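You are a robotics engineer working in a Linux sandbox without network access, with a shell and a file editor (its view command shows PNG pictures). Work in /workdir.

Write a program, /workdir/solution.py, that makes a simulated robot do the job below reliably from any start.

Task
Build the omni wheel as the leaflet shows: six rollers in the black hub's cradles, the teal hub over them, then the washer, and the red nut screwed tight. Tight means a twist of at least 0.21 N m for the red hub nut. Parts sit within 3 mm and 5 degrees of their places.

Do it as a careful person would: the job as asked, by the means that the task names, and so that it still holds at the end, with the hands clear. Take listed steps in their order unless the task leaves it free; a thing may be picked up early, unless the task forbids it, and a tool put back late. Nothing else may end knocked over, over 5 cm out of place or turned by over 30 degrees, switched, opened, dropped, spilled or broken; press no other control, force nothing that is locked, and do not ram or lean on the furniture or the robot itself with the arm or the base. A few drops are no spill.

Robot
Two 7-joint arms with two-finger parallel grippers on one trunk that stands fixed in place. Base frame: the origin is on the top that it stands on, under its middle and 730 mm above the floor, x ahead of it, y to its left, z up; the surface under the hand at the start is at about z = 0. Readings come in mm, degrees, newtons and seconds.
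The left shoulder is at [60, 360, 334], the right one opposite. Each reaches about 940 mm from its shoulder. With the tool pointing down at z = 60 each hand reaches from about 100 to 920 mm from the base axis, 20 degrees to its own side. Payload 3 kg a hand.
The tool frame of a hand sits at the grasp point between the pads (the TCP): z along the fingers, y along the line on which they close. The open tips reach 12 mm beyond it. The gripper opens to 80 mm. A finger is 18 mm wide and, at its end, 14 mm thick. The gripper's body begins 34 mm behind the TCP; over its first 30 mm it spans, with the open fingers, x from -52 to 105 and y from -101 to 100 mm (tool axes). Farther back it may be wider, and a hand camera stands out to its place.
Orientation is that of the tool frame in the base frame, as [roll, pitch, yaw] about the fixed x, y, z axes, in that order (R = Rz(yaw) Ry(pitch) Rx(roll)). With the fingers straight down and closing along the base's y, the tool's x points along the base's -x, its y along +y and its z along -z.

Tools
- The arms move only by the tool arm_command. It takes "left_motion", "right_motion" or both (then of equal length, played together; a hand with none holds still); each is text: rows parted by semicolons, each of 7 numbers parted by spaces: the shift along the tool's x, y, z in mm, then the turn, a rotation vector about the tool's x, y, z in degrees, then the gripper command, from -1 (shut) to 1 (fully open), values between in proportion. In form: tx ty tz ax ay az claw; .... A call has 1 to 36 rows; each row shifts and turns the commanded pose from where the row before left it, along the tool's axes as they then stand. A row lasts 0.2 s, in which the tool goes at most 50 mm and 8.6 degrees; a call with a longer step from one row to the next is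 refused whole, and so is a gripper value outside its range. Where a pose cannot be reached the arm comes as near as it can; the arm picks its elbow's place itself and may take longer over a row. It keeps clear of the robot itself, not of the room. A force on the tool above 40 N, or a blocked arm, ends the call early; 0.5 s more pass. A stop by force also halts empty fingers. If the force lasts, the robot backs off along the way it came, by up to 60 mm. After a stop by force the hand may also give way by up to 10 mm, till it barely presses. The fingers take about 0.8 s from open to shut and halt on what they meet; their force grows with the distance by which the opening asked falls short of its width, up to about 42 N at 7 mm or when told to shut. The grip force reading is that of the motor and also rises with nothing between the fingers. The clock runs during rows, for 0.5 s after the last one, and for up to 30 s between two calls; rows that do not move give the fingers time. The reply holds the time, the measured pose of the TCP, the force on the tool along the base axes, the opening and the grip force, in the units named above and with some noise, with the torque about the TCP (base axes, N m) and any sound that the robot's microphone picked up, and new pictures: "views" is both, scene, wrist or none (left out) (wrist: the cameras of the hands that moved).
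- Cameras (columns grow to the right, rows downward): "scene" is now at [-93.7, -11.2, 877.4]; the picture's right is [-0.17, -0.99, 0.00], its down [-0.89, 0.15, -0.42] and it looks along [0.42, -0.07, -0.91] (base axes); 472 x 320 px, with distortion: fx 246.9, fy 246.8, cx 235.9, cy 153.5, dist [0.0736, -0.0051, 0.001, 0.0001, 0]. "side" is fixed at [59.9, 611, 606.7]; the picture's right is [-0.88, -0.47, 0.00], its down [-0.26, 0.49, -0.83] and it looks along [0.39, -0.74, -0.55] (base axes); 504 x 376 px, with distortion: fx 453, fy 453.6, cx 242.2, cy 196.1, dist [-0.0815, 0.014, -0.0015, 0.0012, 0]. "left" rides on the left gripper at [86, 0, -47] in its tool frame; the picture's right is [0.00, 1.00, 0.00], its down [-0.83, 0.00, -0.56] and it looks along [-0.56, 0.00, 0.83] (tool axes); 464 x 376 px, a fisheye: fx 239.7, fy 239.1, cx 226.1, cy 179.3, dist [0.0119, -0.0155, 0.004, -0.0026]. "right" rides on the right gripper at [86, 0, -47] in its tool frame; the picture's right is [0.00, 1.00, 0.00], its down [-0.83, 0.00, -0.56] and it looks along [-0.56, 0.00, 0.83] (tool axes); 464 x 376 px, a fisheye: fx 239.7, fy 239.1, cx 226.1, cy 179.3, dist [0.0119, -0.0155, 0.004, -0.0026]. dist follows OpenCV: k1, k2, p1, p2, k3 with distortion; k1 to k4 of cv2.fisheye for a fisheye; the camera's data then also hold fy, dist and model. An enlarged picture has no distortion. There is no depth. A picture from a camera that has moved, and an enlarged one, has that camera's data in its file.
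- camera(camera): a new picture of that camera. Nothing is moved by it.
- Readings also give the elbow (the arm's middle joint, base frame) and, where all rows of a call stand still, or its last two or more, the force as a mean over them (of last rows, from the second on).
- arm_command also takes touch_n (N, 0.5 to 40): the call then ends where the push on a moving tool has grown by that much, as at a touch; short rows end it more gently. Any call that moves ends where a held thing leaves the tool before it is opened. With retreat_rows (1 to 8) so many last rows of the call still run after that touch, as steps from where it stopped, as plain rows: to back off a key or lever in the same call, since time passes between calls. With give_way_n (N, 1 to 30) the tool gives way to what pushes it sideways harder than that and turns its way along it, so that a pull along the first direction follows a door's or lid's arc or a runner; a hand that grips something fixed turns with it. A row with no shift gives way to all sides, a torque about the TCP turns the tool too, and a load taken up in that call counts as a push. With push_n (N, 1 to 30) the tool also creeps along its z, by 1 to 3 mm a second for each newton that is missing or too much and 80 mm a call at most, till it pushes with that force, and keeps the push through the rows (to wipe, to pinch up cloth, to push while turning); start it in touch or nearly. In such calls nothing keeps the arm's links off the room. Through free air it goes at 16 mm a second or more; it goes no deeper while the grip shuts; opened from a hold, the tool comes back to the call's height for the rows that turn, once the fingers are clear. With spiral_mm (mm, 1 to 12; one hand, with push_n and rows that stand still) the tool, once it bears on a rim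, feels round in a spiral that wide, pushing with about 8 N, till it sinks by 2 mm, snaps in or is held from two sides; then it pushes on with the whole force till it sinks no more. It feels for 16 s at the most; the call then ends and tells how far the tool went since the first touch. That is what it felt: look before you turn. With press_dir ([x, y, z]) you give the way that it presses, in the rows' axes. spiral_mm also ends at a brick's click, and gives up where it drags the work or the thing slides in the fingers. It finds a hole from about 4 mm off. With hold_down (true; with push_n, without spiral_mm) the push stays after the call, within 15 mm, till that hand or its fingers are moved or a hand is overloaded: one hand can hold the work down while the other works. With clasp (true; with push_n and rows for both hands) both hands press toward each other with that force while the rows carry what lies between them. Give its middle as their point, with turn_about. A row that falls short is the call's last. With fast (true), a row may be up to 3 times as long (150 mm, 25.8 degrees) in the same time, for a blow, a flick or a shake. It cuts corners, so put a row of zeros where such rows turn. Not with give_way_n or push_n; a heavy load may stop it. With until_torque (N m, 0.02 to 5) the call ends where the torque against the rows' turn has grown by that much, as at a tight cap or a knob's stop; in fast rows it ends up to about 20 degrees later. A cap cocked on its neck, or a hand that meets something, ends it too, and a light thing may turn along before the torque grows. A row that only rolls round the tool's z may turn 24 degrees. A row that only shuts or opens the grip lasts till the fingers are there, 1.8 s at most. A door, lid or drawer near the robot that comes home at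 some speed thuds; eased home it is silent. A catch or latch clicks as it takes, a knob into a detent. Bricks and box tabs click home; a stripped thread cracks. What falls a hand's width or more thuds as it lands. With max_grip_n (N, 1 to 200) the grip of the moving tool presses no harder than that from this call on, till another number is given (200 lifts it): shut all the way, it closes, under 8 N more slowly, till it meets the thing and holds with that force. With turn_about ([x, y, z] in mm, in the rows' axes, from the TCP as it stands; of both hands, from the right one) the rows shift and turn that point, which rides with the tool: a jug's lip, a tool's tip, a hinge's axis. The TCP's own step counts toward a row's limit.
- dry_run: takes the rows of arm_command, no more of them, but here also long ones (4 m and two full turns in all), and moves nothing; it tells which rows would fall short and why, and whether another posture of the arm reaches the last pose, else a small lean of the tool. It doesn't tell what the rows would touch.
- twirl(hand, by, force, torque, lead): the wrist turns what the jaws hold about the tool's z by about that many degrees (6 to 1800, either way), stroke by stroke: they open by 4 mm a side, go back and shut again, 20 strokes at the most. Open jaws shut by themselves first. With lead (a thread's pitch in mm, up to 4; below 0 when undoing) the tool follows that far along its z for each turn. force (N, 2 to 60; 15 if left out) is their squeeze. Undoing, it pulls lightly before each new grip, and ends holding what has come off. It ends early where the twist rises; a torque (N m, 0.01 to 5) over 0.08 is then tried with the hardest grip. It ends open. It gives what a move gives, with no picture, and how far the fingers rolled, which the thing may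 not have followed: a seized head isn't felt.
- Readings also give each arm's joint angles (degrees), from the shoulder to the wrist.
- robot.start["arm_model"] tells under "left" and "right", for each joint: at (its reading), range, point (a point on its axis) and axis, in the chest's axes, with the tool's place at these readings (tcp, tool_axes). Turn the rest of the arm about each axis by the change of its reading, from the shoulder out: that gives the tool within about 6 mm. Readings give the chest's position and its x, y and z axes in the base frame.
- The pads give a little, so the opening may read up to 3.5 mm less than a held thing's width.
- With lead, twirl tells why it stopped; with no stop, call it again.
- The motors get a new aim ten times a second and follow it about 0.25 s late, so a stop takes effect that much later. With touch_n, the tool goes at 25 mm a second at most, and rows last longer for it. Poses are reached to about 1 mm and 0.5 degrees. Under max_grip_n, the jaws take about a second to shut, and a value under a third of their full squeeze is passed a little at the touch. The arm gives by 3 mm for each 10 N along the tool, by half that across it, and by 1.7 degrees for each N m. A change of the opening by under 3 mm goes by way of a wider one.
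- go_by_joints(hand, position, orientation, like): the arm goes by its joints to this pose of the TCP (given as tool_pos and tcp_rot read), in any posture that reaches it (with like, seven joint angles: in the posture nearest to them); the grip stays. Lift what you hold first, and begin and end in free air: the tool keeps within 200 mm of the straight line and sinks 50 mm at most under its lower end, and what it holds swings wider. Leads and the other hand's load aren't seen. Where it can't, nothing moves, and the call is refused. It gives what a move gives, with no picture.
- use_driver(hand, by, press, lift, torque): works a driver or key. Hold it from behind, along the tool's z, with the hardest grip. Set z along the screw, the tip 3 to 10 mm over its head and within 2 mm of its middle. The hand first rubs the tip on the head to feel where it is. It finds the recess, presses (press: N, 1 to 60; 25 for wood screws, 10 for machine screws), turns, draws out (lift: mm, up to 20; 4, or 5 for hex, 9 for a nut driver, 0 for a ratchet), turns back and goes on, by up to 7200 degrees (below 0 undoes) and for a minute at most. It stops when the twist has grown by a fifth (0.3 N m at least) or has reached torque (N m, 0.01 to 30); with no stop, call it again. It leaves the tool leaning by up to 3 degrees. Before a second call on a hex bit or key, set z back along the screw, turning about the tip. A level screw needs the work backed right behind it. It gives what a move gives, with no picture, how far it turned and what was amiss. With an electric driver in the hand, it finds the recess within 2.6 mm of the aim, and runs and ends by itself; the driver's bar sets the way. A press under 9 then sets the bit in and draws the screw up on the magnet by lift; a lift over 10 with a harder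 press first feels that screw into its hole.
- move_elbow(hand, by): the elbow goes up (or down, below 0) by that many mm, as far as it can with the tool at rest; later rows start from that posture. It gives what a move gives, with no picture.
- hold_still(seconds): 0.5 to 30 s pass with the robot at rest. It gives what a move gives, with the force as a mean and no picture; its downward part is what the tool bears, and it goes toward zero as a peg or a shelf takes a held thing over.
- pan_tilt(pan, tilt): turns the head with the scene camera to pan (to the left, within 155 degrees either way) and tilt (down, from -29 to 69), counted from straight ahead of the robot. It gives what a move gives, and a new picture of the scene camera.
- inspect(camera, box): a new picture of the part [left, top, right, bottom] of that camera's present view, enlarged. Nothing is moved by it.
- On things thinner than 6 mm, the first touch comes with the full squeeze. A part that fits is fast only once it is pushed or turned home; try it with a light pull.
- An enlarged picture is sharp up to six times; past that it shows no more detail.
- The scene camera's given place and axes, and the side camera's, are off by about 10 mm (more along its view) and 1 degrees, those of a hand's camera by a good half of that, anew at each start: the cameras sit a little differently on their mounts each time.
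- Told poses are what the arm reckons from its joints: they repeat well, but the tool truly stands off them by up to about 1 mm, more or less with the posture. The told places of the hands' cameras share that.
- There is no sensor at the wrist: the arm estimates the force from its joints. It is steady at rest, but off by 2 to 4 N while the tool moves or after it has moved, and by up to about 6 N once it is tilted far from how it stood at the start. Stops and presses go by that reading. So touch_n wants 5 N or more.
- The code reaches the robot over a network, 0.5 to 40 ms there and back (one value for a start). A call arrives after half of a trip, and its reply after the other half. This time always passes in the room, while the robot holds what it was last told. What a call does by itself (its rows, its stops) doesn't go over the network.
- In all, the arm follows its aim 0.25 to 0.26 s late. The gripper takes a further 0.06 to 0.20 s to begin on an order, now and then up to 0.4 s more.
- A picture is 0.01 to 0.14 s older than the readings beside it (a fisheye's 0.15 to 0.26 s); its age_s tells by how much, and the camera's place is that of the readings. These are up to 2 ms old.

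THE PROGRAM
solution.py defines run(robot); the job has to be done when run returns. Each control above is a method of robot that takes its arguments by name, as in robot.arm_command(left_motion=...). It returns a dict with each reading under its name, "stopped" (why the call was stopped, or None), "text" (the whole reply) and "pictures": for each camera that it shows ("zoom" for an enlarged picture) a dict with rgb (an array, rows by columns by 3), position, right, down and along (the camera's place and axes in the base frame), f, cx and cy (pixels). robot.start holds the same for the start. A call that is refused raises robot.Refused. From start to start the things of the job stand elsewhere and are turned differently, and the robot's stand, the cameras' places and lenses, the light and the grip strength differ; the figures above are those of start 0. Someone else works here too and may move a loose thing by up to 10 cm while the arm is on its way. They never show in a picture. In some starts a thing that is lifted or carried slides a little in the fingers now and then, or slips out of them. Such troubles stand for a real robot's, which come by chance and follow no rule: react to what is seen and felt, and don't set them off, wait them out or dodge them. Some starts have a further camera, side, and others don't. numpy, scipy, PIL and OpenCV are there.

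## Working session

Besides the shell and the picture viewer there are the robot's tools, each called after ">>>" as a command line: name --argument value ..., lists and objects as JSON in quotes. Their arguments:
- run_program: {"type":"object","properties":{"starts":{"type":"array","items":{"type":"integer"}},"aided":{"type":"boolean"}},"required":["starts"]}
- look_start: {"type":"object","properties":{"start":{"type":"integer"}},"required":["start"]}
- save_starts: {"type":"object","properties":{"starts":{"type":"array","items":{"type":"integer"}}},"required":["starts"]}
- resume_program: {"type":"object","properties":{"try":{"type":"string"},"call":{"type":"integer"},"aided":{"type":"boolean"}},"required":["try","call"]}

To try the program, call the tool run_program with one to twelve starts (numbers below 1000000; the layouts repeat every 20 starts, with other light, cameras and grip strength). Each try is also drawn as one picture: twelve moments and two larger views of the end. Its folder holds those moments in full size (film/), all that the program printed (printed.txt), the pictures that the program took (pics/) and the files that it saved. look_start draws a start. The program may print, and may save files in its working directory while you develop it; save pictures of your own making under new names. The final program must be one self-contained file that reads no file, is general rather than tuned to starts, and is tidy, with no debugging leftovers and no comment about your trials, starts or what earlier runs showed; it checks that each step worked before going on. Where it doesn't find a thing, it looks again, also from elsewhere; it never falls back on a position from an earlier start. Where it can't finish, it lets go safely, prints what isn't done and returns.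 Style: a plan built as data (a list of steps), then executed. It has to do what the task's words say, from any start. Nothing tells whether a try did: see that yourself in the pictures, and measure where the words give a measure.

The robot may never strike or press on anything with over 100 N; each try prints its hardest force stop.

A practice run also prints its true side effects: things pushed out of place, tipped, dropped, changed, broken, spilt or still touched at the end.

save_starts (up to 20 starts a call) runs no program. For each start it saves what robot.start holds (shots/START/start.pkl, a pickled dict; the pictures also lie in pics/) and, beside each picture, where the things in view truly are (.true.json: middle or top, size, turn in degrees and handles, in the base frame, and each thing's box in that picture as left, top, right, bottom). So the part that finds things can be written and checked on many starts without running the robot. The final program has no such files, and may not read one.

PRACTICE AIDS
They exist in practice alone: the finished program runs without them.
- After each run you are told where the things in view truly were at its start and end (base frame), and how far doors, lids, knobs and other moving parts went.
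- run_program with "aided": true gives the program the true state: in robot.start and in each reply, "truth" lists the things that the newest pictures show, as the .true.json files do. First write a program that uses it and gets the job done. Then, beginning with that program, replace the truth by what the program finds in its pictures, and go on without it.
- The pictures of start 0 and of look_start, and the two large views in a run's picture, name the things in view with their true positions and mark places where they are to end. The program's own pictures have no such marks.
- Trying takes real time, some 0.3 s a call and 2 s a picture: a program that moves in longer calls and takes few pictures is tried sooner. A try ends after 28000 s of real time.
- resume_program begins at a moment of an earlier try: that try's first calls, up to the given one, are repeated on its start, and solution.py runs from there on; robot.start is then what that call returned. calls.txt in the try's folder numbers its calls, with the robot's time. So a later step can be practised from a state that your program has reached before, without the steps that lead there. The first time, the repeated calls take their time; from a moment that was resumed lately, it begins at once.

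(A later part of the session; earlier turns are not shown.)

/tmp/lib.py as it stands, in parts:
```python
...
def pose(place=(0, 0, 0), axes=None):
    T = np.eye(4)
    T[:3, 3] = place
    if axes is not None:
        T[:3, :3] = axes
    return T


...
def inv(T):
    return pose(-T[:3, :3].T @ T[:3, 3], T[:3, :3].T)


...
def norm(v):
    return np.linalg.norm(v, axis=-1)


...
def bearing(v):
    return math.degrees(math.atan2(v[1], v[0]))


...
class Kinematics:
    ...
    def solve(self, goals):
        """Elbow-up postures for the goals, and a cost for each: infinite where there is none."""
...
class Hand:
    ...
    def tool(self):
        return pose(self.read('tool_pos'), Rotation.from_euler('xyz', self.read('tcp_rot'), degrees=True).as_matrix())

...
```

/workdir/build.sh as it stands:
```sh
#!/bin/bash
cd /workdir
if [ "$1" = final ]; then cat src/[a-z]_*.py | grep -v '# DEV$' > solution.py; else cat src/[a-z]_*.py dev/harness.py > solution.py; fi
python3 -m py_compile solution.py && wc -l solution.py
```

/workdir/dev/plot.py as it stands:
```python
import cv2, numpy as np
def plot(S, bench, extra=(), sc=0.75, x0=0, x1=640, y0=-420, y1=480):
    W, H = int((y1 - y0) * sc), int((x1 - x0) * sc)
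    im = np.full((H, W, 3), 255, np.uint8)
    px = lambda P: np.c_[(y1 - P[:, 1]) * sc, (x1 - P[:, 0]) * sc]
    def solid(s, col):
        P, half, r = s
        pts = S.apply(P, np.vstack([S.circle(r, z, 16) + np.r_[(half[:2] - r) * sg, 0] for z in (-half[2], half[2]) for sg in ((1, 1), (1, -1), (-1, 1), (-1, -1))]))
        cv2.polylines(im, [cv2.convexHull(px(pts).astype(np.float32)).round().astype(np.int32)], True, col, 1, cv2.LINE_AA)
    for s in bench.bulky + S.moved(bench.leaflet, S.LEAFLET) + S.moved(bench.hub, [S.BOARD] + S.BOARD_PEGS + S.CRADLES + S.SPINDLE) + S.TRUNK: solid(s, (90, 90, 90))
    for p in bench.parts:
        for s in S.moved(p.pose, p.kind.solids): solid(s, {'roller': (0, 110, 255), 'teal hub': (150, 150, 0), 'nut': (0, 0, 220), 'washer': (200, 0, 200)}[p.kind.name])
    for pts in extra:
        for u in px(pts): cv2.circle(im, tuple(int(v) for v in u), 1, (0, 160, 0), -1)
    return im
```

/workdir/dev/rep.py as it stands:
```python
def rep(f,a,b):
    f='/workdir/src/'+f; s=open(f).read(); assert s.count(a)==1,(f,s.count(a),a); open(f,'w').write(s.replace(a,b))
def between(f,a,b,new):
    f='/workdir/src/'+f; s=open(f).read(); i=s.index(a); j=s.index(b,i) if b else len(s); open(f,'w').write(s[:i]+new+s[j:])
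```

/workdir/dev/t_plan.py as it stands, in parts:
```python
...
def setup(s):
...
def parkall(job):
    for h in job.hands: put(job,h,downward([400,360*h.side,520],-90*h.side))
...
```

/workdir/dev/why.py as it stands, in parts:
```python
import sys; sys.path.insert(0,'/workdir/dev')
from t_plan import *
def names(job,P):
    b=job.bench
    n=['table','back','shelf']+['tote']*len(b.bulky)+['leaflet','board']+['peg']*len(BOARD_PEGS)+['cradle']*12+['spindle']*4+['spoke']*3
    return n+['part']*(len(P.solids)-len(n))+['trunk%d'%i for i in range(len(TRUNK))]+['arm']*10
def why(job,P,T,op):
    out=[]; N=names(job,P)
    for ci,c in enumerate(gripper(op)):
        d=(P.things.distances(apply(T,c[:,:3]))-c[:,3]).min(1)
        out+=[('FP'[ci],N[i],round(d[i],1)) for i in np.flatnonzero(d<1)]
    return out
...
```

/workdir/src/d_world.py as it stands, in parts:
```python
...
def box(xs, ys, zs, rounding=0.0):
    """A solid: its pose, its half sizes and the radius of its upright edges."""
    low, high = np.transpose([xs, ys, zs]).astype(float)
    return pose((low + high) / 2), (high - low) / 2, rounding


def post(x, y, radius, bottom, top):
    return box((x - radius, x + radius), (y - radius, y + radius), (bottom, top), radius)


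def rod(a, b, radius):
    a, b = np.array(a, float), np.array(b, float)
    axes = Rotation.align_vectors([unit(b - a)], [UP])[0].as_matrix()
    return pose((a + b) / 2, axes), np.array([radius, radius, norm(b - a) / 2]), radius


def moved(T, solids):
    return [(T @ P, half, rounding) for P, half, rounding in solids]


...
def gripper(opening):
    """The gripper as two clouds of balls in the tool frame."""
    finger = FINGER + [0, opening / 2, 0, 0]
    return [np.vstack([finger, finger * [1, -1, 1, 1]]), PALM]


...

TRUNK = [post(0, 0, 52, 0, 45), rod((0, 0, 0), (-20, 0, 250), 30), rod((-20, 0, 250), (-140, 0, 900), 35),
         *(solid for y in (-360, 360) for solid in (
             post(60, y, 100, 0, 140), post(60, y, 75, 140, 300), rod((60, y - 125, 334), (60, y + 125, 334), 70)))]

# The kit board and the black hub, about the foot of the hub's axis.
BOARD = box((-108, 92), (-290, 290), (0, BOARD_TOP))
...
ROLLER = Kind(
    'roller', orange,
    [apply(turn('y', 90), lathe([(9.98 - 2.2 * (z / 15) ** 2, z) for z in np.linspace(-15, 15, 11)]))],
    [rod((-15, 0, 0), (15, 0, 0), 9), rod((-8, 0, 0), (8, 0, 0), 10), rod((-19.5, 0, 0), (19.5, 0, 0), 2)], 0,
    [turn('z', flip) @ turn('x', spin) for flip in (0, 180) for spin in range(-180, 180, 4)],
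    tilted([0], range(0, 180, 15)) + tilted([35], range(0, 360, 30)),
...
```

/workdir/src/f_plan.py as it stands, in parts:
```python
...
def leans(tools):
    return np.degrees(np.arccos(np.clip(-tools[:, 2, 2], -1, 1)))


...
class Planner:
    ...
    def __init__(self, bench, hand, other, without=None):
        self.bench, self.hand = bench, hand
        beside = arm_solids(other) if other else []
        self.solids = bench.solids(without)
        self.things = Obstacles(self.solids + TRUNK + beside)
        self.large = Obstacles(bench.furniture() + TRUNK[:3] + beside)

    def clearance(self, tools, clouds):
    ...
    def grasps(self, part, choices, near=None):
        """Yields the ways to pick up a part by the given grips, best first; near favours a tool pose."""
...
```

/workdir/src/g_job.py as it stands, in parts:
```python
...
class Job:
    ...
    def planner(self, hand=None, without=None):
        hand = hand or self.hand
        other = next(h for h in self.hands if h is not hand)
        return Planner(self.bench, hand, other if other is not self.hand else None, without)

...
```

View /tmp/base.png

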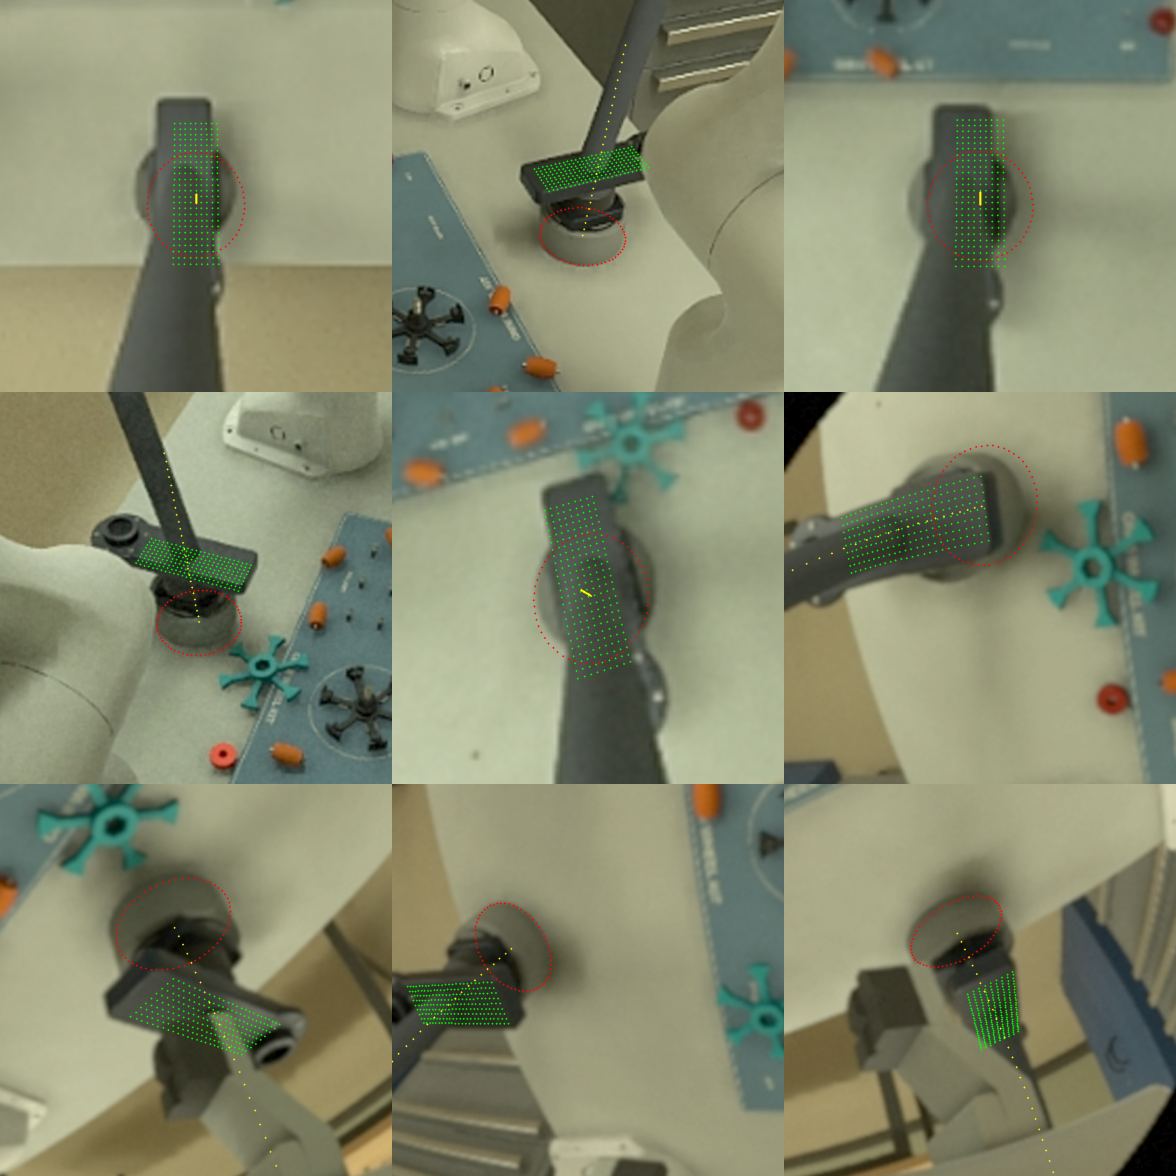

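```bash
cd /workdir && cat > /tmp/e.py <<'E'
import sys; sys.path.insert(0,'/workdir/dev')
from rep import *
between('d_world.py','TRUNK = [','# The kit board and','''POLE = [post(0, 0, 52, 0, 80), box((-120, 74), (-28, 28), (75, 108)),
        rod((0, 0, 0), (-20, 0, 250), 30), rod((-20, 0, 250), (-140, 0, 900), 35)]
ARM_BASES = [solid for y in (-360, 360) for solid in moved(pose([60, y, 0]), [
    box((-160, 28), (-98, 98), (0, 20)), box((-150, 0), (-78, 78), (0, 140)), post(0, 0, 77, 0, 60),
    post(0, 0, 68, 60, 200), post(0, 0, 80, 200, 300), rod((0, -125, 334), (0, 125, 334), 70)])]

''')
rep('f_plan.py','self.solids + TRUNK + beside','self.solids + POLE + ARM_BASES + beside')
rep('f_plan.py','TRUNK[:3]','POLE')
E
python3 /tmp/e.py; sed -i 's/S.TRUNK/S.POLE + S.ARM_BASES/' dev/plot.py; sed -i 's/len(TRUNK)/len(POLE+ARM_BASES)/' dev/why.py; ./build.sh
cat > /tmp/w.py <<'E'
import sys; sys.path.insert(0,'/workdir/dev')
from why import *
for s,xy in ((15,(433,85)),(18,(437,233)),(9,(123,253)),(9,(195,204))):
    job=setup(s); b=job.bench; parkall(job)
    part=min(b.parts,key=lambda p:norm(p.pose[:2,3]-xy))
    print(s,part.pose[:3,3],bearing(part.pose[:3,0]),'hub',b.hub[:2,3],'leaf',(inv(b.leaflet)@part.pose)[:3,3])
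    for h in job.hands:
        P=job.planner(h,part); g=next(P.grasps(part,ROLLER.grips),None); print('  ',h.name,g and (g.cost,g.grip.width,leans(g.tool[None])))
    if s==9: continue
    P=job.planner(job.hands[1],part); res=[]
    for g in ROLLER.grips:
        for t in ROLLER.turns:
            T=part.pose@t@inv(g.hold)
            if leans(T[None])[0]<58:
                c=min(P.things.clearance(cl,T) for cl in gripper(g.width+5)); res.append((c,g.width,g.cost,T))
    res.sort(key=lambda r:-r[0])
    for w in (20,39):
      for c,_,gc,T in [r for r in res if r[1]==w][:4]: print('    ',round(c,1),w,gc,T[:3,2],T[:3,0],why(job,P,T,w+5),[h.arm.solve([T])[1] for h in job.hands])
E
OMP_NUM_THREADS=1 python3 /tmp/w.py
```

```text
1592 solution.py
15 [433.  85.  10.] 115.0 hub [328. -70.] leaf [-66.22  97.17  10.  ]
   left None
   right None
     -0.3 20 7.0 [ 0.27 -0.58 -0.77] [ 0.32 -0.69  0.64] [('F', 'board', np.float64(-0.3))] [array([inf]), array([0.65])]
     -0.6 20 6.0 [ 0.21 -0.45 -0.87] [ 0.37 -0.78  0.5 ] [('F', 'board', np.float64(-0.6)), ('P', 'leaflet', np.float64(0.5))] [array([inf]), array([0.57])]
     -1.3 20 6.0 [ 0.21 -0.45 -0.87] [-0.37  0.78 -0.5 ] [('F', 'board', np.float64(-0.6)), ('P', 'leaflet', np.float64(0.5)), ('P', 'board', np.float64(-1.3)), ('P', 'peg', np.float64(-0.3))] [array([inf]), array([inf])]
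     -1.8 20 6.0 [ 0.22 -0.61 -0.76] [ 0.36 -0.68  0.64] [('F', 'board', np.float64(-1.0)), ('P', 'leaflet', np.float64(-1.8))] [array([inf]), array([0.59])]
     -4.5 39 6.666666666666667 [ 0.  0. -1.] [0.91 0.42 0.  ] [('F', 'board', np.float64(-2.0)), ('F', 'part', np.float64(-4.5)), ('F', 'part', np.float64(-0.7)), ('F', 'part', np.float64(-0.9)), ('P', 'leaflet', np.float64(-1.4))] [array([0.]), array([0.])]
     -4.5 39 6.666666666666667 [-0. -0. -1.] [-0.91 -0.42  0.  ] [('F', 'board', np.float64(-2.0)), ('F', 'part', np.float64(-4.5)), ('F', 'part', np.float64(-0.7)), ('F', 'part', np.float64(-0.9))] [array([0.]), array([0.])]
     -4.5 39 6.666666666666667 [-0.06 -0.03 -1.  ] [-0.9  -0.42  0.07] [('F', 'board', np.float64(-2.0)), ('F', 'part', np.float64(-4.5)), ('F', 'part', np.float64(-0.8)), ('F', 'part', np.float64(-0.8))] [array([0.17]), array([0.05])]
     -4.5 39 6.666666666666667 [ 0.06  0.03 -1.  ] [-0.9  -0.42 -0.07] [('F', 'board', np.float64(-3.0)), ('F', 'part', np.float64(-4.5)), ('F', 'part', np.float64(-0.8)), ('F', 'part', np.float64(-0.8))] [array([0.21]), array([0.07])]
18 [437. 233.  10.] -119.0 hub [328.  30.] leaf [-46.8  213.53  10.  ]
   left None
   right None
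     -3.0 20 7.0 [ 0.45  0.48 -0.75] [0.25 0.73 0.63] [('F', 'board', np.float64(-3.0)), ('P', 'peg', np.float64(-1.3)), ('P', 'peg', np.float64(0.1))] [array([2.32]), array([1.63])]
     -3.1 20 6.0 [ 0.4   0.51 -0.76] [0.29 0.71 0.64] [('F', 'board', np.float64(-3.1)), ('P', 'peg', np.float64(0.2))] [array([2.11]), array([1.49])]
     -3.1 20 5.0 [ 0.34  0.2  -0.92] [-0.39 -0.86 -0.33] [('F', 'board', np.float64(-3.1)), ('P', 'leaflet', np.float64(0.1))] [array([4.31]), array([0.42])]
     -3.1 20 5.0 [ 0.34  0.2  -0.92] [0.39 0.86 0.33] [('F', 'board', np.float64(-3.1)), ('P', 'leaflet', np.float64(0.1))] [array([3.4]), array([0.42])]
     -1.1 39 6.666666666666667 [ 0.56 -0.31 -0.77] [ 0.67 -0.37  0.64] [('F', 'board', np.float64(-1.1)), ('P', 'peg', np.float64(1.0)), ('P', 'peg', np.float64(-1.1))] [array([inf]), array([0.82])]
     -1.3 39 5.0 [-0.12  0.07 -0.99] [-0.87  0.48  0.14] [('F', 'board', np.float64(-1.3))] [array([0.38]), array([0.18])]
     -1.4 39 6.666666666666667 [-0.12  0.07 -0.99] [-0.87  0.48  0.14] [('F', 'board', np.float64(-1.4)), ('P', 'leaflet', np.float64(-0.8))] [array([0.32]), array([0.18])]
     -1.4 39 5.0 [-0.18  0.1  -0.98] [-0.86  0.47  0.21] [('F', 'board', np.float64(-1.4)), ('P', 'leaflet', np.float64(-0.8))] [array([0.22]), array([0.27])]
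9 [123. 253.  18.] -45.00000000000001 hub [228.  80.] leaf [-273.88  210.5    18.  ]
   left None
   right (np.float64(2.683002008143989), 20, array([10.]))
9 [195. 204.  18.] -139.0 hub [228.  80.] leaf [-202.75  160.25   18.  ]
   left None
   right (np.float64(11.637263603613302), 20, array([41.47]))
```

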